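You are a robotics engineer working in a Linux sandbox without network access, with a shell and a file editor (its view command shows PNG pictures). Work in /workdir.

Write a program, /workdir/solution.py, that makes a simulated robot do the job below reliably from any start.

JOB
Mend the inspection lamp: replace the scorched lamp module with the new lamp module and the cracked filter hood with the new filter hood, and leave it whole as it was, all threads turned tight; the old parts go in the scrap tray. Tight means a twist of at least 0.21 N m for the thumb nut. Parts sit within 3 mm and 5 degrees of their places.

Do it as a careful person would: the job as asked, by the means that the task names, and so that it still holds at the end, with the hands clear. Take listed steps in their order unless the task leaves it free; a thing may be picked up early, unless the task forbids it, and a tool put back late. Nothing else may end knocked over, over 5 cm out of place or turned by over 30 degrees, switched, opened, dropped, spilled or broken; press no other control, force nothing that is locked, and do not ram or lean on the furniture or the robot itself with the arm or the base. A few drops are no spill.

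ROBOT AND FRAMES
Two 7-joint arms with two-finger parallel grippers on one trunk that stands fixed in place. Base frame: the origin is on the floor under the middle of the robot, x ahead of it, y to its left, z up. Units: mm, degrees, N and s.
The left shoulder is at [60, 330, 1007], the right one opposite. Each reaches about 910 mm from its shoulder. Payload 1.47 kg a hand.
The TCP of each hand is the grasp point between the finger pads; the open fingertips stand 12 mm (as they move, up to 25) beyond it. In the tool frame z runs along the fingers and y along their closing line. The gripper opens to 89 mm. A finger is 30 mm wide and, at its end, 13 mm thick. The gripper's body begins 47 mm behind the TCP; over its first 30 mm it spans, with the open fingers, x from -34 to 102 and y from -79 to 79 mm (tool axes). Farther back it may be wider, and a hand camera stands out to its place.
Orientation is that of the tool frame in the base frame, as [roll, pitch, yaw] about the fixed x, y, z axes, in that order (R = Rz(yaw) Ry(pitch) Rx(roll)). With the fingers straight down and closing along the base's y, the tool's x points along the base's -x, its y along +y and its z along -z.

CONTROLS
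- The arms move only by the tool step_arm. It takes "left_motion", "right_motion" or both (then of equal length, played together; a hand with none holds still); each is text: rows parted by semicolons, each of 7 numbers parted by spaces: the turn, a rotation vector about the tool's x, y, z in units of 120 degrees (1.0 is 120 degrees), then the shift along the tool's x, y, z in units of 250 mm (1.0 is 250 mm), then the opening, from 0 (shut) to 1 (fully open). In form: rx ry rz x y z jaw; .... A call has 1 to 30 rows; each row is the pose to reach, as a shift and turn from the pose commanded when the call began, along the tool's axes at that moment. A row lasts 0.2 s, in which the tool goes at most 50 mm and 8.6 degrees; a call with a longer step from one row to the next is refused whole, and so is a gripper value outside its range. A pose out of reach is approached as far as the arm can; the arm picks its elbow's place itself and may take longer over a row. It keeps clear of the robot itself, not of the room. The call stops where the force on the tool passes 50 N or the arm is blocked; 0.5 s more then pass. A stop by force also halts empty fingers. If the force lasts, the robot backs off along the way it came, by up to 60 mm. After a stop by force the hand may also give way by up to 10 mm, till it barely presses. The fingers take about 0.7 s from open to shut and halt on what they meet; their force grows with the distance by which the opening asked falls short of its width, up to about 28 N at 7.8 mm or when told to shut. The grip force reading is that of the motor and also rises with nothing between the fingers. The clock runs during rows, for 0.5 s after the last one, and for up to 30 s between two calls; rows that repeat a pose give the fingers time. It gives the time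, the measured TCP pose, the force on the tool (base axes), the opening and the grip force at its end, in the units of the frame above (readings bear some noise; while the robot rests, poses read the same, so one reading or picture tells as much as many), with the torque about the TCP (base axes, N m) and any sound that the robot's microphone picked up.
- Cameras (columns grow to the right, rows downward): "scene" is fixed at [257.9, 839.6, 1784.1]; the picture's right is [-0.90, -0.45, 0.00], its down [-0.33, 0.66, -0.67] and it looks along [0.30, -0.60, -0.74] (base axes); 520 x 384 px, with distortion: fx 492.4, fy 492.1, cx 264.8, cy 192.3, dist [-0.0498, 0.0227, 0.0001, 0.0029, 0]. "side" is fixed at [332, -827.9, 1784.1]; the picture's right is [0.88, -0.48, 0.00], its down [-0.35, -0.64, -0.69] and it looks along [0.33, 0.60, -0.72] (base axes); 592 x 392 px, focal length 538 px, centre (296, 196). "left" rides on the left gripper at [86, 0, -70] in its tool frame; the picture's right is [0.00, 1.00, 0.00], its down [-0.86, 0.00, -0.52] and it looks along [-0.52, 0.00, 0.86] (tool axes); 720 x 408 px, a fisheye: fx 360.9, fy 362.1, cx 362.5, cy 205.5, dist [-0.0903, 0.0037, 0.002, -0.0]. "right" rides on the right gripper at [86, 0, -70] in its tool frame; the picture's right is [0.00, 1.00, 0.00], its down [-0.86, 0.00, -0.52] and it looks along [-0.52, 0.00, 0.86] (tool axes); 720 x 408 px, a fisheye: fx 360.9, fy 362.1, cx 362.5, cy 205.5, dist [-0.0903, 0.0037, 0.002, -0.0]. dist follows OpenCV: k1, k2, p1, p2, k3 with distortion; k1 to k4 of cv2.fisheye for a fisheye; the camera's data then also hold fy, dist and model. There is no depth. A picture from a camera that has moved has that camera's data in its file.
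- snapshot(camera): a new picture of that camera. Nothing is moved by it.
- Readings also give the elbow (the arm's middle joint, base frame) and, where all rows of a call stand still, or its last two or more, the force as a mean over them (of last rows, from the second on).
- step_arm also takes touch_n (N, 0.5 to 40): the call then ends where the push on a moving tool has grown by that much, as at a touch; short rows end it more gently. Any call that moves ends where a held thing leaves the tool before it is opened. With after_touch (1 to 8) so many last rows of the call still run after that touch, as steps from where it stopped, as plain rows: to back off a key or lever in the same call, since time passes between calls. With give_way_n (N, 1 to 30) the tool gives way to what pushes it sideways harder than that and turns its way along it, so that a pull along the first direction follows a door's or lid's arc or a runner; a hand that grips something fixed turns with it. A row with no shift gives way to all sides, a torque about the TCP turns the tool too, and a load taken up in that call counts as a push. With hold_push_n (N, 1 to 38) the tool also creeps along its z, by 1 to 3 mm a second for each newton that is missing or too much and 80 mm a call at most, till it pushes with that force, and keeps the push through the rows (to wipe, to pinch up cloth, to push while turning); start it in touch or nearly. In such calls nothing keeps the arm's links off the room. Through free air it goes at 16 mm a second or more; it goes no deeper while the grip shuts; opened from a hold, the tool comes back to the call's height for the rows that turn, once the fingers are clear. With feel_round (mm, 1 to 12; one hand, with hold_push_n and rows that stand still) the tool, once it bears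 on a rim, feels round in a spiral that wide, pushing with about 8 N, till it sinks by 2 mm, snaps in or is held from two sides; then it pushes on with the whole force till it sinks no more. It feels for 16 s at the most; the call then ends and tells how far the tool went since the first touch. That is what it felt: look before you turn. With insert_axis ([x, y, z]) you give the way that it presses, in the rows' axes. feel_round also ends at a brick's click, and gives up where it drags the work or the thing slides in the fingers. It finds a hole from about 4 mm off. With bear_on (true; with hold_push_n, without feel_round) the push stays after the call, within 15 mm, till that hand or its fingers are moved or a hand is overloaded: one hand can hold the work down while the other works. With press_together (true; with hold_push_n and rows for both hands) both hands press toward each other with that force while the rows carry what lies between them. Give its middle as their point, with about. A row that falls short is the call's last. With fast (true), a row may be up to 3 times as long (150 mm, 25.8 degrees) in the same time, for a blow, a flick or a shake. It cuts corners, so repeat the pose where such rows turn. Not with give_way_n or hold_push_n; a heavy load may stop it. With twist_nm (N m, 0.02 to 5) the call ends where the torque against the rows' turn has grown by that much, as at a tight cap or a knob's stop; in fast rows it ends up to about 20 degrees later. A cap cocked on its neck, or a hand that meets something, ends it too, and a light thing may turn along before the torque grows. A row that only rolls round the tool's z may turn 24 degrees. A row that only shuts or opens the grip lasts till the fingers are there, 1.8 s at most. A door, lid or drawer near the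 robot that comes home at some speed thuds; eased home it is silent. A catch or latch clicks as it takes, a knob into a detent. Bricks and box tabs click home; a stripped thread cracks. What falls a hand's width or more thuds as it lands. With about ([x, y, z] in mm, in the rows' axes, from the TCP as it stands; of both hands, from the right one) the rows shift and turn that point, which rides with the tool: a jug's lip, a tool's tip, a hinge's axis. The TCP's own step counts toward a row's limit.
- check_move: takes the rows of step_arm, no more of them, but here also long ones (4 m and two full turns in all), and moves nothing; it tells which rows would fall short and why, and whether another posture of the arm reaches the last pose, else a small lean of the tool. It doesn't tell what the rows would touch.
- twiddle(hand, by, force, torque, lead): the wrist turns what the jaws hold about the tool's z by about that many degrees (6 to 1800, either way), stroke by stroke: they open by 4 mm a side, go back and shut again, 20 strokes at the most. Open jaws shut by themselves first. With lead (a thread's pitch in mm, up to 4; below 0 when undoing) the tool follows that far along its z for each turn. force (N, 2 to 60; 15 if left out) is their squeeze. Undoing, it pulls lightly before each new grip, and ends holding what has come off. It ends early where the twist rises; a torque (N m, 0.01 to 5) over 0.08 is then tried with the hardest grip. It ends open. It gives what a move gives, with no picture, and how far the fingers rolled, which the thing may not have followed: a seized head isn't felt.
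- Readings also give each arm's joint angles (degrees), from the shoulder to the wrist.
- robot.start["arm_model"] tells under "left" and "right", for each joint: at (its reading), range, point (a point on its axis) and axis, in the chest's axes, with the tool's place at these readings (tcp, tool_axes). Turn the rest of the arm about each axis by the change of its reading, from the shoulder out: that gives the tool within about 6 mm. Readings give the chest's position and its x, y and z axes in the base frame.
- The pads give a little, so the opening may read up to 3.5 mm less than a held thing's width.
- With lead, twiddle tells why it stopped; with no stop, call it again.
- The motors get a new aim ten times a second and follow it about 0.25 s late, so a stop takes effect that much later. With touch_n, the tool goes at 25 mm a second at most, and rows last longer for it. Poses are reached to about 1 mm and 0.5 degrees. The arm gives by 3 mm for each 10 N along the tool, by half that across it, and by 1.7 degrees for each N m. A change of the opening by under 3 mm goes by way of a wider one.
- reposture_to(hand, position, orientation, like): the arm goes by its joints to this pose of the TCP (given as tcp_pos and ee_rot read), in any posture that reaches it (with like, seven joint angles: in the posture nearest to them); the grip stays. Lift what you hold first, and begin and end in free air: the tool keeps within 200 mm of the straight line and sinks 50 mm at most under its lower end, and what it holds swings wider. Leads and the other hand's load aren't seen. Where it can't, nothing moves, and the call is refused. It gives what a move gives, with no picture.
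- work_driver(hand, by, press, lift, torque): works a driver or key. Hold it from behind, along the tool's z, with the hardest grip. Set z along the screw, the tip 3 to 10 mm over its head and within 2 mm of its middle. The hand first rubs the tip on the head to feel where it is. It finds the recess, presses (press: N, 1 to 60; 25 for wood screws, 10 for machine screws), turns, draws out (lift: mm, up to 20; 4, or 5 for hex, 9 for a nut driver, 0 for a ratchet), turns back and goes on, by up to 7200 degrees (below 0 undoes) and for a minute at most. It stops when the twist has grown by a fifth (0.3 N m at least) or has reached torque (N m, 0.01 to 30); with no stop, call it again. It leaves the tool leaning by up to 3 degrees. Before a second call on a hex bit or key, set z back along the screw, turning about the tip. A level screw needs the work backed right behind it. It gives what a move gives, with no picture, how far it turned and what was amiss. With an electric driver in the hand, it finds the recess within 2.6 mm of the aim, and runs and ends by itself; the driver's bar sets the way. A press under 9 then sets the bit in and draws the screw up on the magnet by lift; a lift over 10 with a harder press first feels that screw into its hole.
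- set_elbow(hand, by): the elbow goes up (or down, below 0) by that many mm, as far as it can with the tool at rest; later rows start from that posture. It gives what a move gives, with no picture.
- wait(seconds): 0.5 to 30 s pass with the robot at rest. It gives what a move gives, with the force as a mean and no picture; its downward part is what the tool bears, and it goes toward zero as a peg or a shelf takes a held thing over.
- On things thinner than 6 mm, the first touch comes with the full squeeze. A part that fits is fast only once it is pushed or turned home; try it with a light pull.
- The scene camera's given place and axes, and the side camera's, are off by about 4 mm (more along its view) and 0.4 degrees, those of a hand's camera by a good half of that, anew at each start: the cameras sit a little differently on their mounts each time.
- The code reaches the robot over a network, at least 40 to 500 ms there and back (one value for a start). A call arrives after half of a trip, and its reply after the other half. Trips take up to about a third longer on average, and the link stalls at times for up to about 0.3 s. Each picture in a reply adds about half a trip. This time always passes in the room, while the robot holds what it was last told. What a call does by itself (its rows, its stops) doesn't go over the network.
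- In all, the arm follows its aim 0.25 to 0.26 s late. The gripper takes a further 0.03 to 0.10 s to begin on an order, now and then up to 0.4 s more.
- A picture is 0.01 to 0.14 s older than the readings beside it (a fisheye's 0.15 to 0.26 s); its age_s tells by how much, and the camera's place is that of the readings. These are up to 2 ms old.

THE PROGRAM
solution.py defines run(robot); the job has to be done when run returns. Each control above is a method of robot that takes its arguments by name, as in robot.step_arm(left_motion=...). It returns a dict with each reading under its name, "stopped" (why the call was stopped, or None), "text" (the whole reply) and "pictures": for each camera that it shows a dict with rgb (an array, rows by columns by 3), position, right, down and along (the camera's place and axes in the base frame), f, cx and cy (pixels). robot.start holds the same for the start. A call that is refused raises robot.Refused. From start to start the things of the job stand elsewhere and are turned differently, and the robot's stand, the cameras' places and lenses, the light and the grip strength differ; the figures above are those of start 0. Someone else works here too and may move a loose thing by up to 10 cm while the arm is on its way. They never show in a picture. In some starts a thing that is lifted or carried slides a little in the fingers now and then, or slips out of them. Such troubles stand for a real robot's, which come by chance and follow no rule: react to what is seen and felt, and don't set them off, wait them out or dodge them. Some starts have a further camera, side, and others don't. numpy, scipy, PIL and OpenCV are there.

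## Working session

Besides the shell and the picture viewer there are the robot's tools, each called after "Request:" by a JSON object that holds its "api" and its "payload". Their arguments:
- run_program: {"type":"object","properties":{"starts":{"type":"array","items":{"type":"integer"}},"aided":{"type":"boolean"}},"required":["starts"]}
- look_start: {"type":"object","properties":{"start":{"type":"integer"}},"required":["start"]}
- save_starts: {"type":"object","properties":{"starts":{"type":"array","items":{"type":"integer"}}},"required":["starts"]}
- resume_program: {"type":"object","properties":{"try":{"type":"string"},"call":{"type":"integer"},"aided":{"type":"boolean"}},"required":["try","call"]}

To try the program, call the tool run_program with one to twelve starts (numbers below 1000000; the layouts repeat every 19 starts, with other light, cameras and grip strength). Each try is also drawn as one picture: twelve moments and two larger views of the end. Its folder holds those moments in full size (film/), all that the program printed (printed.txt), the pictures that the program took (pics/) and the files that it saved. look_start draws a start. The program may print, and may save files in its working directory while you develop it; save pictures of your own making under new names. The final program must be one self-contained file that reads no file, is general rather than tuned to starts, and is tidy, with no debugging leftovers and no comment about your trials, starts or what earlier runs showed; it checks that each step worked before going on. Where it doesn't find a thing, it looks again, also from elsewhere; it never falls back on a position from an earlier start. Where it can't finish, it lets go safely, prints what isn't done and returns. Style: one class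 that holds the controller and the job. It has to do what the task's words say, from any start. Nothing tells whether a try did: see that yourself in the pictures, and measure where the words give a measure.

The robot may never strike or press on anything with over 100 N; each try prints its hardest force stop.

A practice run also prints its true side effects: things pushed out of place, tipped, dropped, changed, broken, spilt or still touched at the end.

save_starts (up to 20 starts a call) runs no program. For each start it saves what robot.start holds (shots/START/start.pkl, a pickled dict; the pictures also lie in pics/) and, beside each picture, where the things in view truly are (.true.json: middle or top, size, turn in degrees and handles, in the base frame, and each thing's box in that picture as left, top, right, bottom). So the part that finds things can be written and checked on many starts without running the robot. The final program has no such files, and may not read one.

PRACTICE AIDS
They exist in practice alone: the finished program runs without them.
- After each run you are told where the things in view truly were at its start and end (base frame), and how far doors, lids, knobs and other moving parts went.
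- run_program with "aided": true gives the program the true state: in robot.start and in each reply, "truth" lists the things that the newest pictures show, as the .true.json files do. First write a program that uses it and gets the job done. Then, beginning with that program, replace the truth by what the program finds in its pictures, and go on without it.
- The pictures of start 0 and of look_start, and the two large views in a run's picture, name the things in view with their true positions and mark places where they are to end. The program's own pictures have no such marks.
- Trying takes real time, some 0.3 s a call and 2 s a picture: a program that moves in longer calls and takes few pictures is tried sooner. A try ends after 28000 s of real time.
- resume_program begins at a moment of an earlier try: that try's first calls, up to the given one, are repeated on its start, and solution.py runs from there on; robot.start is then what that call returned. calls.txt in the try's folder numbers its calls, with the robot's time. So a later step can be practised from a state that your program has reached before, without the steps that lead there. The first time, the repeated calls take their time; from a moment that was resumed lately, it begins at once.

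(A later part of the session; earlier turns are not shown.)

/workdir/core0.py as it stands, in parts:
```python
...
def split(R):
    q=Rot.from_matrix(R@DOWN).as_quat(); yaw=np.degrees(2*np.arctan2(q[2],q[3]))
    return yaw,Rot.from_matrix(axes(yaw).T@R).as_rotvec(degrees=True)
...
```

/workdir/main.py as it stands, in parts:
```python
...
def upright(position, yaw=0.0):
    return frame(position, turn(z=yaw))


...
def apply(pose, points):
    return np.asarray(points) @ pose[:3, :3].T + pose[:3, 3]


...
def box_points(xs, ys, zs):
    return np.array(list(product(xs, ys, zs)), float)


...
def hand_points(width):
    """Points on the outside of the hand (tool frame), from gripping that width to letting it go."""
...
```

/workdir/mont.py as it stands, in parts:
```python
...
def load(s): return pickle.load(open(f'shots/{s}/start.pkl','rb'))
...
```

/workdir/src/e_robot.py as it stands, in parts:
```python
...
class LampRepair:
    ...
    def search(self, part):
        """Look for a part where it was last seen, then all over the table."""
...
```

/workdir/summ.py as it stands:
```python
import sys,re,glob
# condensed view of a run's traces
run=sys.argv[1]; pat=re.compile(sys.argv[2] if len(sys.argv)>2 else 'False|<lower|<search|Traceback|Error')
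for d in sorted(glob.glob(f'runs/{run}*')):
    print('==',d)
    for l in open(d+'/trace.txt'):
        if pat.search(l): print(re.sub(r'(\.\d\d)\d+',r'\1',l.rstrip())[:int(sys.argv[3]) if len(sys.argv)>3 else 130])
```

```bash
cd /workdir && sed -n '/>start_on_stud/,/<screw_down/p' runs/023_start1/trace.txt | head -48 | sed 's/stopped in row/sr/; s/the commanded pose is now the measured one//' | cut -c1-200; grep -n "reposture" -B3 runs/023_start3/trace.txt | cut -c1-150 | tail -24
```

```text
 591.1 >start_on_stud thumb nut
 592.6    . 358 r n=2 {'touch_n': 6} z=878.3 w=28.0 F=[-0.1 -0.2 -0.6] Mz=0.01   q=[-20  58  76  89 -56  78 -89]
 593.8 >lower thumb nut
 595.3    . 361 r n=2 {'touch_n': 6} z=865.8 w=28.0 F=[-0.2 -0.5 -0.1] Mz=0.00   q=[-20  58  75  90 -57  77 -89]
 596.4 <still_held True thumb nut at [579.3 -36.7 846. ] err [ 0.3  0.3 -1. ] tilt 1 hold [-0.4  0.4 29.1] .69 45] [0.69 45] [0.69 45] [0.12 8] [0.12 8]
 598.1    . 364 r n=3 {'touch_n': 5} z=857.5 w=28.0 F=[-0.2  0.1 -0.5] Mz=-0.01   q=[-21  59  74  90 -58  76 -89]
 600.4    . 365 r n=14 {'touch_n': 4} z=851.8 w=28.0 F=[ 0.5  0.1 -0.6] Mz=0.03 sr 8 (right hand): the force on the tool changed by as muc  q=[-20  59  73  90 -58  76 -88]
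 600.4 <lower 6.212028160110776 thumb nut at [579.6 -37.  831.7] err [  0.6   0.  -15.3] tilt 1 hold [-0.4  0.4 29.1] 
 618.4    . 366 r n=5 {'hold_push_n': 8, 'feel_round': 3} z=844.1 w=28.0 F=[-4.7 -3.4  8. ] Mz=0.01   q=[-20  58  71  92 -56  73 -89]
 619.9    . 367 r n=1  z=844.0 w=41.9 F=[0.3 0.4 0.2] Mz=0.02   q=[-20  57  71  92 -56  73 -89]
 619.9 <start_on_stud True thumb nut at [572.  -36.9 825.5] err [ -7.    0.1 -21.5] tilt 1 
 619.9 >screw_down thumb nut
 621.0    . 368 r n=2  z=840.2 w=41.9 F=[-0.1  0.6 -0.1] Mz=0.03   q=[ -20   60   73   91  -58   75 -118]
 622.1    . 369 r n=2  z=841.5 w=41.9 F=[-0.1 -0.4 -0.3] Mz=0.01   q=[ -21   60   74   92  -60   75 -117]
 623.4    . 370 r n=1  z=841.9 w=28.0 F=[-0.8 -0.1 -0.4] Mz=0.02   q=[ -21   60   74   92  -60   75 -117]
 628.6    . 371 r n=23 {'twist_nm': 0.12} z=840.9 w=28.0 F=[-0.3 -0.5 -0.1] Mz=-0.01   q=[  2  35  34  96 -23  56 135]
 629.7    . 372 r n=1  z=841.0 w=41.4 F=[-0.2  0.6 -0.3] Mz=-0.01   q=[  2  35  34  96 -23  56 135]
 632.8    . 373 r n=12  z=840.2 w=41.4 F=[-0.8  0.3  1. ] Mz=0.02   q=[ -21   60   74   92  -60   75 -117]
 633.8    . 374 r n=2  z=842.8 w=41.4 F=[-0.6 -0.2  0.7] Mz=-0.01   q=[ -21   60   74   92  -60   75 -117]
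 635.1    . 375 r n=1  z=842.8 w=28.0 F=[ 0.5  0.5 -0.3] Mz=-0.01   q=[ -21   60   74   92  -60   75 -117]
 640.5    . 376 r n=23 {'twist_nm': 0.12} z=841.9 w=28.0 F=[-3.5 -0.7 -0.2] Mz=0.05   q=[  3  35  33  96 -22  56 134]
 641.5    . 377 r n=1  z=842.9 w=42.0 F=[ 0.   1.  -0.1] Mz=0.00   q=[  3  35  33  96 -22  56 134]
 644.6    . 378 r n=12  z=841.9 w=42.0 F=[ 0.9 -0.1  0. ] Mz=-0.01   q=[ -22   60   74   93  -60   75 -117]
 645.5    . 379 r n=1  z=843.0 w=42.0 F=[ 0.5 -0.4  0.2] Mz=0.03   q=[ -21   60   74   93  -60   75 -117]
 646.6    . 380 r n=1  z=843.2 w=27.8 F=[-0.7 -1.  -1. ] Mz=0.01   q=[ -21   60   74   93  -60   75 -116]
 651.9    . 381 r n=23 {'twist_nm': 0.12} z=842.4 w=27.8 F=[-3.8 -2.3  0.8] Mz=0.05   q=[  2  35  34  96 -22  56 134]
 653.4    . 382 r n=1  z=842.6 w=41.8 F=[-1.   0.6  1.1] Mz=0.02   q=[  2  35  34  96 -22  56 134]
 656.4    . 383 r n=12  z=842.6 w=41.9 F=[0.5 0.5 0.4] Mz=0.00   q=[ -21   60   73   92  -59   75 -117]
 657.3    . 384 r n=1  z=841.0 w=41.4 F=[-0.5 -0.8  0.2] Mz=0.01   q=[ -21   60   73   92  -59   74 -117]
 659.2    . 385 r n=1  z=841.2 w=28.0 F=[-0.4 -1.5  0.6] Mz=0.03   q=[ -21   60   73   92  -59   74 -117]
 664.5    . 386 r n=23 {'twist_nm': 0.12} z=840.2 w=28.0 F=[-1.   2.2 -0.1] Mz=-0.04   q=[  4  35  32  96 -22  56 134]
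 665.6    . 387 r n=1  z=840.5 w=42.4 F=[-0.5  0.3  0.7] Mz=0.03   q=[  3  35  32  96 -22  56 134]
 668.6    . 388 r n=12  z=840.4 w=42.4 F=[ 1.1  0.4 -0.8] Mz=0.02   q=[ -21   60   74   92  -60   75 -116]
 669.5    . 389 r n=1  z=840.5 w=42.4 F=[-0.2  0.2  0.7] Mz=0.00   q=[ -21   60   74   93  -60   75 -116]
 670.6    . 390 r n=1  z=840.6 w=27.6 F=[-0.3  0.   0.9] Mz=0.01   q=[ -21   60   74   93  -60   75 -116]
 676.6    . 391 r n=23 {'twist_nm': 0.12} z=839.8 w=27.6 F=[0.1 1.  0.6] Mz=-0.04   q=[  3  35  33  96 -22  55 134]
 678.4    . 392 r n=1  z=840.3 w=41.6 F=[ 0.5  0.9 -0.4] Mz=-0.01   q=[  3  35  33  96 -22  56 134]
 681.5    . 393 r n=12  z=840.5 w=41.6 F=[-0.2 -1.2  0.5] Mz=0.00   q=[ -21   60   74   93  -60   75 -117]
 682.4    . 394 r n=1  z=840.0 w=41.6 F=[-0.3 -0.8  0.2] Mz=-0.02   q=[ -21   60   74   93  -60   75 -116]
 683.6    . 395 r n=1  z=840.1 w=27.5 F=[-0.8 -1.7  1.1] Mz=0.01   q=[ -21   60   74   93  -60   75 -116]
 688.9    . 396 r n=23 {'twist_nm': 0.12} z=839.1 w=27.5 F=[-0.6  1.5  0.2] Mz=-0.02   q=[  2  36  34  96 -23  56 135]
 690.0    . 397 r n=1  z=838.8 w=41.8 F=[0.1 0.1 0.9] Mz=0.03   q=[  2  36  34  96 -23  56 135]
 693.1    . 398 r n=12  z=838.7 w=41.8 F=[-0.8 -0.2 -0.1] Mz=0.00   q=[ -21   60   73   92  -60   74 -117]
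 694.0    . 399 r n=1  z=838.3 w=41.8 F=[-0.3  0.   0.3] Mz=0.01   q=[ -21   60   73   93  -60   74 -117]
 695.2    . 400 r n=1  z=838.4 w=27.9 F=[-0.2 -0.8  0.6] Mz=-0.01   q=[ -21   60   73   93  -60   74 -117]
 701.3    . 401 r n=23 {'twist_nm': 0.12} z=837.8 w=27.9 F=[ 0.3 -0.5  0. ] Mz=-0.02   q=[  2  35  33  96 -23  55 134]
 703.1    . 402 r n=1  z=838.2 w=41.7 F=[0.5 0.2 0.5] Mz=-0.01   q=[  2  35  33  96 -23  55 135]
 706.2    . 403 r n=12  z=838.3 w=41.7 F=[-0.8  0.1  0.6] Mz=-0.01   q=[ -22   61   74   93  -61   75 -116]
2:   7.7    . 2 reposture right [-107.1, 76.5, 135.5, 125.9, -48.8, 115.2, -115.9]
3-   7.7 >calibrate right
4-  10.3    . 3 l n=10  z=1057.2 w=88.6 F=[ 1.   0.2 -0.7] Mz=-0.01   q=[  43  -51  -42  130  -32   93 -138]
5:  14.9    . 4 reposture left [-107.1, 76.8, 135.8, 126.0, -49.0, 115.2, -116.0]
--
19-  48.9 >calibrate left
20-  55.6    . 29 r n=30  z=1049.4 w=0.0 F=[-0.3 -0.2 -0.3] Mz=0.02   q=[ -12  -33   -7  133   -3   80 -159]
21-  56.4    . 30 r n=1  z=1056.7 w=0.0 F=[ 0.3 -0.4 -0.6] Mz=-0.02   q=[ -10  -33  -10  132   -5   81 -167]
22:  60.2    . 31 reposture right [-107.0, 76.8, 135.4, 125.8, -49.1, 114.9, -116.0]
--
361- 568.3  plan ('right', -15, (0, 0, 3.0)) 0.0s
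362- 568.3 >close_on thumb nut
363- 572.6    . 348 l n=17  z=1058.6 w=64.3 F=[ 0.2  0.1 -0.2] Mz=-0.01   q=[ -28  -33    4  132    2   81 -175]
364: 576.3    . 349 reposture left [-106.9, 76.5, 135.8, 125.6, -48.7, 115.5, -116.1]
--
451- 739.6  plan ('left', 15, (0, 0, 3.0)) 0.0s
452- 739.6 >close_on thumb nut
453- 744.5    . 434 r n=21  z=1056.5 w=42.2 F=[ 0.6  0.4 -1.2] Mz=0.01   q=[-123   62  134  128  -40  101 -129]
454: 745.6    . 435 reposture right [-106.8, 76.9, 135.3, 125.5, -49.5, 115.1, -116.9]
--
555- 921.1    . 533 r n=3  z=889.4 w=41.9 F=[ 0.5  0.  -0.5] Mz=0.02   q=[ -32   39   72  107  -41   65 -147]
556- 921.1 <screw_down None thumb nut at [530.9 -84.1 818.7] err [  0.9  -2.1 -29.3] tilt 0 
557- 924.8    . 534 r n=15  z=1057.6 w=41.9 F=[0.7 0.9 0.3] Mz=-0.02   q=[-128   57  135  128  -37   98 -133]
558: 926.2    . 535 reposture right [-106.7, 76.3, 135.2, 125.3, -49.2, 115.2, -116.4]
```

```bash
cd /workdir && grep -n -B12 -A16 "<still_held False" runs/023_start5/trace.txt | sed 's/stopped in row/sr/; s/the commanded pose is now the measured one//; s/q=\[.*//' | cut -c1-220; python3 - <<'E'
import glob,re
for d in sorted(glob.glob('runs/02[13]*')):
    last={}; out=[]
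    for l in open(d+'/trace.txt'):
        m=re.search(r'<still_held True (.*?) at.*tilt (\d+).*hold \[(.*?)\]',l)
        if '>take' in l: last={}
        if m:
            h=list(map(float,m[3].split())); n=m[1]
            nom={'thumb nut':28.6,'cracked hood':25.5,'new hood':25.5}.get(n,35.5)
            if abs(h[2]-last.get(n,nom))>2.5 or int(m[2])>2: out.append('%s %s %s t%s'%(l.split()[0],n,h,m[2]))
            last[n]=h[2]
    print(d[5:],out)
E
```

```text
363- 626.7    . 348 l n=1  z=766.0 w=50.3 F=[-0.3 -0.5 -0.9] Mz=0.00   
364- 626.7 <close_on True new hood at [573.6 324.3 750.6] err [-0.4  0.3 -0.4] tilt 0 dyaw 0.4 
365- 626.7 >take new hood
366- 629.5    . 349 l n=10 {'touch_n': 8} z=790.1 w=50.3 F=[-0.5 -0.7 -1. ] Mz=0.00   
367- 631.6    . 350 l n=5  z=889.1 w=0.0 F=[-0.3 -0.8  0. ] Mz=0.03 sr 5 (left hand): the held thing left the tool; the comman  
368- 633.2    . 351 l n=1  z=889.1 w=64.4 F=[-0.1 -1.  -0.2] Mz=-0.01   
369- 633.2 >search new hood
370- 636.1    . 352 l n=11  z=1068.4 w=88.5 F=[ 0.2  0.1 -0.2] Mz=0.01   
371- 639.7    . 355 l n=5  z=1072.1 w=88.5 F=[-0.6  1.1  0.4] Mz=-0.06   
372- 641.0 <track True lamp at [580.4  67.5 782.1] 72] [0.48 464] [0.48 463] [0.48 463] [0.48 463]
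373- 641.0 <identify True new hood at [593.  322.4 750.6] err [ 1.   1.4 -0.4] tilt 0 dyaw 0.3 63] [0.95 145] [0.95 145] [1.00 152] [1.00 152]
374- 641.0 <search None new hood at [593.  322.4 750.6] err [ 1.   1.4 -0.4] tilt 0 dyaw 0.3 
375: 641.0 <still_held False new hood at [593.  322.4 750.6] err [ 1.   1.4 -0.4] tilt 0 dyaw 0.3 63] [0.95 145] [0.95 145] [1.00 152] [1.00 152]
376- 641.0 <take False new hood at [593.  322.4 750.6] err [ 1.   1.4 -0.4] tilt 0 dyaw 0.3 
377- 641.0 <fetch False new hood at [593.  322.4 750.6] err [ 1.   1.4 -0.4] tilt 0 dyaw 0.3 
378- 641.0 >fetch new hood
379- 641.0  plan ('left', 80, (0, 0, 3.0)) 0.0s
380- 641.0 >close_on new hood
381- 644.7    . 358 l n=11  z=889.4 w=64.0 F=[-0.4 -0.5 -0.1] Mz=-0.02   
382- 646.0 <track True new hood at [592.3 322.2 750.6] err [ 0.3  1.2 -0.4] tilt 0 dyaw 0.2 45] [0.95 145] [1.00 152] [1.00 152] [0.99 75]
383- 651.1    . 361 l n=10 {'touch_n': 5} z=795.5 w=64.0 F=[-0.4  0.1  0.3] Mz=0.01   
384- 652.3 <track True new hood at [592.3 322.  750.6] err [ 0.3  1.  -0.4] tilt 0 dyaw 0.3 145] [1.00 152] [1.00 152] [0.99 75] [0.88 67]
385- 655.8    . 364 l n=11 {'touch_n': 5} z=764.7 w=64.0 F=[-0.5  0.3  0.7] Mz=-0.01   
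386- 657.0 <track True new hood at [592.1 321.8 750.6] err [ 0.1  0.8 -0.4] tilt 0 dyaw 0.2  152] [1.00 152] [0.99 75] [0.88 67] [1.00 63]
387- 658.4    . 367 l n=1  z=765.1 w=64.0 F=[-0.2 -0.4  0.1] Mz=0.01   
388- 660.0    . 368 l n=1  z=765.1 w=50.0 F=[ 0.8 -0.2 -0.5] Mz=-0.02   
389- 660.0 <close_on True new hood at [592.1 321.8 750.6] err [ 0.1  0.8 -0.4] tilt 0 dyaw 0.2 
390- 660.0 >take new hood
391- 662.8    . 369 l n=10 {'touch_n': 8} z=788.7 w=50.0 F=[ 0.2 -0.4 -0.8] Mz=0.01   
021_start0 ['421.3 cracked hood [-1.0, 0.8, 30.1] t0', '548.2 new module [-3.8, 0.3, 30.4] t0', '554.7 new module [-4.6, -0.0, 33.7] t1']
021_start1 ['528.3 new hood [-1.2, -1.6, 35.2] t1', '549.4 new hood [0.7, -3.1, 40.6] t0', '597.2 new hood [-0.0, 0.1, 30.2] t0']
021_start10 []
021_start18 ['522.1 new hood [0.1, 0.6, 31.0] t0']
021_start3 []
021_start7 ['231.9 thumb nut [0.1, 0.8, 31.2] t0', '656.5 new hood [-5.8, 0.7, 34.0] t0', '670.1 new hood [-6.0, 1.0, 35.1] t4', '674.5 new hood [-6.0, 0.9, 34.8] t4']
023_start1 ['374.1 cracked hood [0.7, -0.2, 33.1] t0', '384.2 cracked hood [0.6, -0.3, 39.7] t0', '538.2 new hood [0.3, 0.5, 30.0] t0']
023_start11 []
023_start12 ['509.4 new module [-3.3, 0.6, 30.6] t0', '515.4 new module [-4.1, 0.3, 33.6] t0']
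023_start13 ['499.0 new module [1.8, 0.0, 30.5] t0']
023_start14 []
023_start2 []
023_start3 []
023_start4 ['455.8 scorched module [-0.3, 0.2, 40.1] t1']
023_start5 ['427.4 cracked hood [-2.0, -0.0, 28.3] t0', '676.7 new hood [-0.1, 0.7, 29.9] t0']
023_start6 ['534.6 scorched module [0.1, -0.2, 39.0] t0']
023_start8 []
023_start9 []
```

```bash
cd /workdir && python3 - <<'E'
import pickle,glob,numpy as np
from main import *
np.set_printoptions(suppress=True,precision=0)
for d in sorted(glob.glob('runs/02[13]*')):
    L=pickle.load(open(d+'/log.pkl','rb')); lf=None
    for l in L:
        for t in l['truth']:
            if t['name']=='lamp leaflet': lf=t
    if lf is None: print(d,'none'); continue
    # tent: front face from bottom front edge to ridge
    P=upright([*lf['centre'][:2],740],lf['yaw']); sz=lf['size']
    best=(1e9,)
    for l in L:
        pts=np.vstack([hand_points(50),box_points((-34,34),(-79,79),(-77,)),box_points((-45,45),(-45,45),(-150,-250)),box_points((75,115),(-20,20),(-55,-100))])
        q=apply(inv(P)@l['tool'],pts); H=sz[2]; D=min(sz[:2])/2; W=max(sz[:2])/2
        n=np.hypot(H,D); dist=(np.abs(q[:,1])*H+q[:,2]*D-D*H)/n
        dist=np.where(q[:,2]>H,np.maximum(dist,q[:,2]-H),dist); dist=np.hypot(np.maximum(dist,0),np.maximum(np.abs(q[:,0])-W,0))
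        if dist.min()<best[0]: best=(round(dist.min()),l['tag'],l['tool'][:3,3],pts[dist.argmin()])
    print(d[5:],lf['centre'],lf['yaw'],sz,best)
E
```

```text
021_start0 [1007.0, -91.0, 873.0] -94.0 [420.0, 193.0, 265.0] (108, 'fetch/close_on', array([754., 115., 771.]), array([115.,  20., -55.]))
021_start1 [932.0, -83.0, 873.0] -97.0 [420.0, 193.0, 265.0] (157, 'fetch/close_on', array([666., 180., 766.]), array([-34., -79., -47.]))
021_start10 [893.0, 105.0, 873.0] -79.0 [420.0, 193.0, 265.0] (82, 'fetch/close_on', array([641., 259., 766.]), array([-34., -79., -47.]))
021_start18 [757.0, 46.0, 873.0] -99.0 [420.0, 193.0, 265.0] (63, 'calibrate', array([ 528., -184.,  903.]), array([102., -45., -47.]))
021_start3 [907.0, 52.0, 873.0] -84.0 [420.0, 193.0, 265.0] (187, 'fetch/close_on', array([522., 349., 765.]), array([102.,  45., -47.]))
021_start7 [1022.0, -200.0, 873.0] -104.0 [420.0, 193.0, 265.0] (131, 'lay_in_tray/lower/still_held', array([ 693., -384.,  796.]), array([ 34.,  79., -47.]))
023_start1 [932.0, -83.0, 873.0] -97.0 [420.0, 193.0, 265.0] (150, 'lay_in_tray/lower/still_held', array([ 598., -389.,  796.]), array([115., -20., -55.]))
023_start11 [826.0, 32.0, 873.0] -92.0 [420.0, 193.0, 265.0] (26, 'fetch/close_on', array([ 647., -125.,  775.]), array([-34.,  79., -47.]))
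023_start12 [945.0, 85.0, 873.0] -81.0 [420.0, 193.0, 265.0] (70, 'fetch/close_on', array([727.,  -1., 770.]), array([102., -45., -47.]))
023_start13 [894.0, -6.0, 873.0] -86.0 [420.0, 193.0, 265.0] (42, 'fetch/close_on', array([714.,  54., 770.]), array([-15., -45.,  23.]))
023_start14 [974.0, 151.0, 873.0] -93.0 [420.0, 193.0, 265.0] (28, 'fetch/close_on', array([766., 286., 764.]), array([115., -20., -55.]))
023_start2 [803.0, -245.0, 873.0] -84.0 [420.0, 193.0, 265.0] (66, 'fetch/close_on', array([584., -77., 775.]), array([-34., -79., -47.]))
023_start3 [907.0, 52.0, 873.0] -84.0 [420.0, 193.0, 265.0] (188, 'fetch/close_on', array([521., 348., 766.]), array([102.,  45., -47.]))
023_start4 [970.0, -36.0, 873.0] -84.0 [420.0, 193.0, 265.0] (60, 'fetch/close_on', array([738., 130., 776.]), array([-34., -79., -47.]))
023_start5 [951.0, 52.0, 873.0] -98.0 [420.0, 193.0, 265.0] (117, 'fetch/close_on', array([690., 161., 776.]), array([-34., -79., -47.]))
023_start6 [980.0, -100.0, 873.0] -77.0 [420.0, 193.0, 265.0] (165, 'fetch/close_on', array([644., 122., 765.]), array([-15., -45.,  23.]))
023_start8 [812.0, -120.0, 873.0] -102.0 [420.0, 193.0, 265.0] (81, 'fetch/close_on', array([605., -85., 775.]), array([-34.,  79., -47.]))
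023_start9 [861.0, -88.0, 873.0] -96.0 [420.0, 193.0, 265.0] (97, 'fetch/close_on', array([648., 262., 765.]), array([102., -45., -47.]))
```

```bash
cd /workdir && python3 - <<'E'
import glob,re
for d in sorted(glob.glob('runs/02[13]*')):
    out=[];n=None
    for l in open(d+'/trace.txt'):
        if '>lay_on_table' in l: n=0
        if n is not None and '<still_held' in l: n+=1
        if '<lay_on_table' in l: out.append((n,l.split()[2])); n=None
    t=open(d+'/trace.txt').read()
    sh={}
    for m in re.finditer(r'<(track|still_held) True (.*?) at (.*)',t):
        s=re.findall(r'\[(\d\.\d\d) (\d+)\]',m[3]); 
        v=max(float(a) for a,b in s[-3:]) if m[1]=='still_held' else float(s[-1][0])
        k=m[1][0]+m[2][:5]+m[2][-3:]; sh[k]=min(sh.get(k,1),v)
    print(d[5:],out,' '.join('%s=%.2f'%(k.replace(' ',''),v) for k,v in sorted(sh.items()) if k[0]=='t'))
E
python3 summ.py 023 '<track False|<identify False|<lower.*new hood' 200 | grep -v ==
```

```text
021_start0 [(2, 'True'), (2, 'True'), (2, 'True')] tcrackood=0.68 tlampamp=0.53 tnewhood=0.95 tnewmule=0.46 tscorcule=0.61 tscrapray=0.94 tthumbnut=0.74
021_start1 [(2, 'True'), (2, 'True'), (2, 'True')] tcrackood=0.79 tlampamp=0.54 tnewhood=0.95 tnewmule=0.14 tscorcule=0.67 tscrapray=0.84 tthumbnut=0.66
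021_start10 [(2, 'True'), (2, 'True')] tcrackood=0.71 tlampamp=0.44 tnewhood=0.97 tnewmule=0.45 tscorcule=0.67 tscrapray=0.46 tthumbnut=0.69
021_start18 [(2, 'True'), (2, 'True')] tcrackood=0.68 tlampamp=0.51 tnewhood=0.76 tnewmule=0.49 tscorcule=0.77 tscrapray=1.00 tthumbnut=0.60
021_start3 [(2, 'True'), (2, 'True'), (4, 'True')] tcrackood=0.63 tlampamp=0.56 tnewhood=0.82 tnewmule=0.43 tscorcule=0.56 tscrapray=0.42 tthumbnut=0.66
021_start7 [(2, 'True'), (2, 'True'), (2, 'True')] tcrackood=0.74 tlampamp=0.52 tnewhood=0.80 tnewmule=0.34 tscorcule=0.66 tscrapray=0.71 tthumbnut=0.74
023_start1 [(2, 'True'), (2, 'True')] tcrackood=0.79 tlampamp=0.55 tnewhood=0.93 tnewmule=0.17 tscorcule=0.72 tscrapray=0.45 tthumbnut=0.58
023_start11 [(2, 'True'), (2, 'True'), (2, 'True')] tcrackood=0.90 tlampamp=0.57 tnewhood=0.89 tnewmule=0.49 tscorcule=0.72 tscrapray=0.53 tthumbnut=0.78
023_start12 [(2, 'True'), (2, 'True'), (2, 'True')] tcrackood=0.87 tlampamp=0.48 tnewhood=0.95 tnewmule=0.47 tscorcule=0.68 tscrapray=0.91 tthumbnut=0.63
023_start13 [(2, 'True'), (2, 'True'), (2, 'True')] tcrackood=0.85 tlampamp=0.57 tnewhood=0.96 tnewmule=0.47 tscorcule=0.63 tscrapray=1.00 tthumbnut=0.58
023_start14 [(2, 'True'), (2, 'True')] tcrackood=0.85 tlampamp=0.59 tnewhood=0.76 tnewmule=0.48 tscorcule=0.69 tscrapray=1.00 tthumbnut=0.65
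023_start2 [(2, 'True'), (2, 'True'), (2, 'True')] tcrackood=0.89 tlampamp=0.45 tnewhood=0.89 tnewmule=0.43 tscorcule=0.59 tscrapray=1.00 tthumbnut=0.60
023_start3 [(2, 'True'), (2, 'True')] tcrackood=0.79 tlampamp=0.56 tnewhood=0.96 tnewmule=0.45 tscorcule=0.64 tscrapray=0.39 tthumbnut=0.65
023_start4 [(2, 'True'), (2, 'True'), (2, 'True')] tcrackood=0.77 tlampamp=0.60 tnewhood=0.96 tnewmule=0.46 tscorcule=0.62 tscrapray=1.00 tthumbnut=0.63
023_start5 [(2, 'True'), (2, 'True'), (2, 'True')] tcrackood=0.61 tlampamp=0.48 tnewhood=0.88 tnewmule=0.49 tscorcule=0.74 tscrapray=0.75 tthumbnut=0.74
023_start6 [(2, 'True'), (2, 'True')] tcrackood=0.58 tlampamp=0.51 tnewhood=0.95 tnewmule=0.40 tscorcule=0.69 tscrapray=1.00 tthumbnut=0.62
023_start8 [(2, 'True'), (2, 'True')] tcrackood=0.87 tlampamp=0.54 tnewhood=0.92 tnewmule=0.45 tscorcule=0.58 tscrapray=0.38 tthumbnut=0.80
023_start9 [(2, 'True'), (2, 'True')] tcrackood=0.82 tlampamp=0.42 tnewhood=0.82 tnewmule=0.43 tscorcule=0.72 tscrapray=1.00 tthumbnut=0.76
 549.0 <lower 0.63 new hood at [ 579.8 -135.7  799.1] err [  0.8  -1.7 -30.9] tilt 0 dyaw -0.3 hold [ 0.1  0.5 29.4]
 630.9 <lower 0.24 new hood at [530.  -34.4 798.5] err [  1.    1.6 -31.5] tilt 0 dyaw 0.2 hold [ 0.2  0.3 25.2]
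 645.9 <track False thumb nut at [429.5  65.9 748.3] err [33.5 91.9 -0.7] tilt 0 63 48] [0.91 69] [0.95 62] [0.97 63] [0.00 0]
 641.8 <lower 0.37 new hood at [628.  -35.1 799. ] err [ -1.   -0.1 -32. ] tilt 1 dyaw 0.6 hold [-0.4  1.  26.5]
 619.1 <lower -0.36 new hood at [530.7 -37.4 798.2] err [  3.7  -0.4 -32.8] tilt 1 dyaw 0.0 hold [ 1.   0.5 27.1]
 587.5 <track False new hood at [706.2 308.7 750.6] err [-57.8  24.7  -0.4] tilt 0 dyaw 3.1 19 28] [0.11 17] [0.61 91] [0.99 75] [0.03 2]
 652.1 <lower 18.86 new hood at [629.1  65.5 817.5] err [ -2.9  -0.5 -12.5] tilt 0 dyaw 0.5 hold [ 0.4  0.3 25.4]
 660.2 <lower 17.16 new hood at [630.3  65.7 815.8] err [ -0.7  -0.3 -14.2] tilt 0 dyaw 0.1 hold [ 0.5  0.5 25.7]
 671.7 <lower -0.13 new hood at [629.9  64.5 798.4] err [ -0.1  -0.5 -33.6] tilt 1 dyaw 0.5 hold [ 0.1  0.3 25.6]
 657.4 <lower 0.07 new hood at [ 480.4 -135.8  798.7] err [  0.4  -0.8 -31.3] tilt 0 dyaw -0.1 hold [ 1.9 -0.7 26.2]
 564.8 <lower 0.05 new hood at [530.9  15.4 798.7] err [  0.9  -0.6 -30.3] tilt 1 dyaw 0.3 hold [-0.5 -0.3 25.9]
 756.9 <track False thumb nut at [430.9 -85.  748.7] err [ 3.9 64.  -0.3] tilt 0 0.11 7] [0.09 6] [0.98 64] [0.98 64] [0.00 0]
 603.3 <lower 0.03 new hood at [630.9  15.  798.4] err [ -0.1  -1.  -31.6] tilt 0 dyaw 0.3 hold [-1.   0.1 26.5]
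 686.5 <lower 7.93 new hood at [579.9  67.  806.5] err [ -2.1   1.  -23.5] tilt 0 dyaw 0.3 hold [ 0.2  0.4 29.7]
 669.7 <lower 0.02 new hood at [630.8 -84.4 798.4] err [ -0.2  -0.4 -31.6] tilt 0 dyaw 0.5 hold [-0.  -0.1 25.8]
 523.4 <lower 11.93 new hood at [479.7 -85.7 810.3] err [ -0.3  -0.7 -20.7] tilt 0 dyaw -0.1 hold [ 0.3 -0.4 26.1]
 542.0 <track False thumb nut at [380.4  15.2 748.4] err [-17.6  78.2  -0.6] tilt 0 59 45] [0.99 75] [0.98 64] [0.98 64] [0.00 0]
 590.2 <lower 0.65 new hood at [529.1 -34.5 799.1] err [  0.1  -0.5 -30.9] tilt 0 dyaw 0.1 hold [ 0.6  0.8 25.3]
```

```bash
cd /workdir && python3 summ.py 02[13] '<seated' 120 | grep -v == | sort -k4,5 | awk '{$1="";print}'; grep -A9 "<lower 11.9" runs/023_start8/trace.txt | cut -c1-170;  grep -B5 "<lower 11.9" runs/023_start8/trace.txt | cut -c1-170
```

```text
 <seated True new hood at [581.3 15.7 799.7] err [ 0.3 -0.3 0.7] tilt 0 dyaw 0.0
 <seated True new hood at [479.3 -85.3 799.1] err [-0.7 -0.3 0.1] tilt 0 dyaw -0.4
 <seated True new hood at [529.9 -85.6 799.3] err [-0.1 -0.6 0.3] tilt 0 dyaw 0.1
 <seated True new hood at [ 580.1 -135.8 799.6] err [ 0.1 -0.8 0.6] tilt 0 dyaw -0.3
 <seated True new hood at [531.2 14.6 799.4] err [ 1.2 -0.4 0.4] tilt 0 dyaw 0.1
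 <seated True new hood at [529.4 -34.6 799.8] err [-0.6 -0.6 0.8] tilt 0 dyaw 0.1
 <seated True new hood at [531.5 14.3 798.7] err [ 0.5 -0.7 -0.3] tilt 0 dyaw 0.2
 <seated True new hood at [631.5 15. 799.3] err [ 0.5 -0. 0.3] tilt 0 dyaw 0.3
 <seated True new hood at [ 580.3 -134.5 799. ] err [0.3 0.5 0. ] tilt 0 dyaw 0.0
 <seated True new hood at [530. -37.5 799.1] err [-0. -0.5 0.1] tilt 0 dyaw -0.2
 <seated True new hood at [530. -33.9 799. ] err [0. 1.1 0. ] tilt 0 dyaw 0.3
 <seated True new hood at [628.6 -34.9 799.3] err [-0.4 0.1 0.3] tilt 0 dyaw 0.6
 <seated True new hood at [ 480.1 -135.7 799.2] err [ 0.1 -0.7 0.2] tilt 0 dyaw -0.1
 <seated True new hood at [678.6 14.5 798.9] err [-0.4 -0.5 -0.1] tilt 0 dyaw 0.1
 <seated True new hood at [631.2 -84.5 799.1] err [ 0.2 -0.5 0.1] tilt 0 dyaw 0.4
 <seated True new hood at [630.1 64.2 798.9] err [ 0.1 0.2 -0.1] tilt 0 dyaw 0.5
 <seated True new hood at [678.8 -83.1 799.7] err [-1.2 0.9 0.7] tilt 0 dyaw 0.3
 <seated True new hood at [579.5 65.8 799.8] err [-0.5 -0.2 0.8] tilt 0 dyaw 0.3
 <seated True new module at [580.3 15.4 788.4] err [-0.7 0.4 -0.6] tilt 0
 <seated True new module at [ 579.7 -133.9 788.4] err [-0.3 1.1 -0.6] tilt 0
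 <seated True new module at [479.4 -85.2 788.4] err [-0.6 -0.2 -0.6] tilt 0
 <seated True new module at [529.8 -84.1 788.4] err [-0.2 0.9 -0.6] tilt 0
 <seated True new module at [ 579.9 -133.7 788.5] err [-0.1 1.3 -0.5] tilt 0
 <seated True new module at [530.9 15. 788.7] err [ 0.9 0. -0.3] tilt 0
 <seated True new module at [529.8 -33.4 788.5] err [ 0.8 1.6 -0.5] tilt 0
 <seated True new module at [530.8 14.2 788.2] err [ 0.8 0.2 -0.8] tilt 0
 <seated True new module at [630.3 15.5 788.4] err [ 0.3 0.5 -0.6] tilt 0
 <seated True new module at [529.8 -36.9 788.6] err [-0.2 0.1 -0.4] tilt 0
 <seated True new module at [630.1 65.2 788.6] err [-0.9 0.2 -0.4] tilt 1
 <seated True new module at [528.7 -33.8 788.3] err [-0.3 1.2 -0.7] tilt 0
 <seated True new module at [629.4 -33.3 788.6] err [ 0.4 1.7 -0.4] tilt 0
 <seated True new module at [ 479.6 -134.9 788.6] err [-0.4 0.1 -0.4] tilt 0
 <seated True new module at [579.6 66.6 788.6] err [-0.4 0.6 -0.4] tilt 0
 <seated True new module at [630.8 -85. 788.4] err [-0.2 0. -0.6] tilt 1
 <seated True new module at [679.5 -84.1 788.4] err [-0.5 0.9 -0.6] tilt 0
 <seated True new module at [679. 14.6 788.4] err [-1. -0.4 -0.6] tilt 0
 523.4 <lower 11.937257696308507 new hood at [479.7 -85.7 810.3] err [ -0.3  -0.7 -20.7] tilt 0 dyaw -0.1 hold [ 0.3 -0.4 26.1] 
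 523.4 >seated new hood
 524.4    . 328 r n=1  z=825.7 w=64.5 F=[ 0.9 -0.4  0.1] Mz=-0.02   q=[-40  61  85 118 -66  73 -17]
 525.8    . 329 r n=4  z=889.5 w=64.5 F=[0.  0.  0.6] Mz=0.02   q=[-42  58  92 115 -60  79 -19]
 527.0 <track True new hood at [479.3 -85.3 799.1] err [-0.7 -0.3  0.1] tilt 0 dyaw -0.4 98 61] [0.98 61] [0.98 61] [0.59 45] [0.99 75]
 527.0 <seated True new hood at [479.3 -85.3 799.1] err [-0.7 -0.3  0.1] tilt 0 dyaw -0.4 
 527.0 <set_over_studs True new hood at [479.3 -85.3 799.1] err [-0.7 -0.3  0.1] tilt 0 dyaw -0.4 
 527.0 >fetch thumb nut
 527.0  plan ('left', 15, (0, 0, 3.0)) 0.0s
 527.0 >close_on thumb nut
 514.8 >lower new hood
 517.6    . 323 r n=5 {'touch_n': 6} z=845.4 w=49.9 F=[ 0.3  0.1 -1.2] Mz=0.01   q=[-41  60  88 117 -64  75 -17]
 518.7 <still_held True new hood at [480.2 -84.3 830.7] err [ 0.2  0.7 -0.3] tilt 0 dyaw -0.1 hold [ 0.3 -0.4 26.1] 98 61] [0.98 61] [0.98 61] [0.98 61] [0.59 45]
 520.3    . 326 r n=3 {'touch_n': 5} z=836.5 w=49.9 F=[ 0.3 -0.5 -2. ] Mz=0.01   q=[-41  61  86 118 -65  74 -17]
 523.4    . 327 r n=23 {'touch_n': 4} z=825.4 w=49.9 F=[-0.1  0.8 -1.5] Mz=0.01 stopped in row 12 (right hand): the force on the tool changed by as mu  q=[-40  61  85 118
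 523.4 <lower 11.937257696308507 new hood at [479.7 -85.7 810.3] err [ -0.3  -0.7 -20.7] tilt 0 dyaw -0.1 hold [ 0.3 -0.4 26.1] 
```

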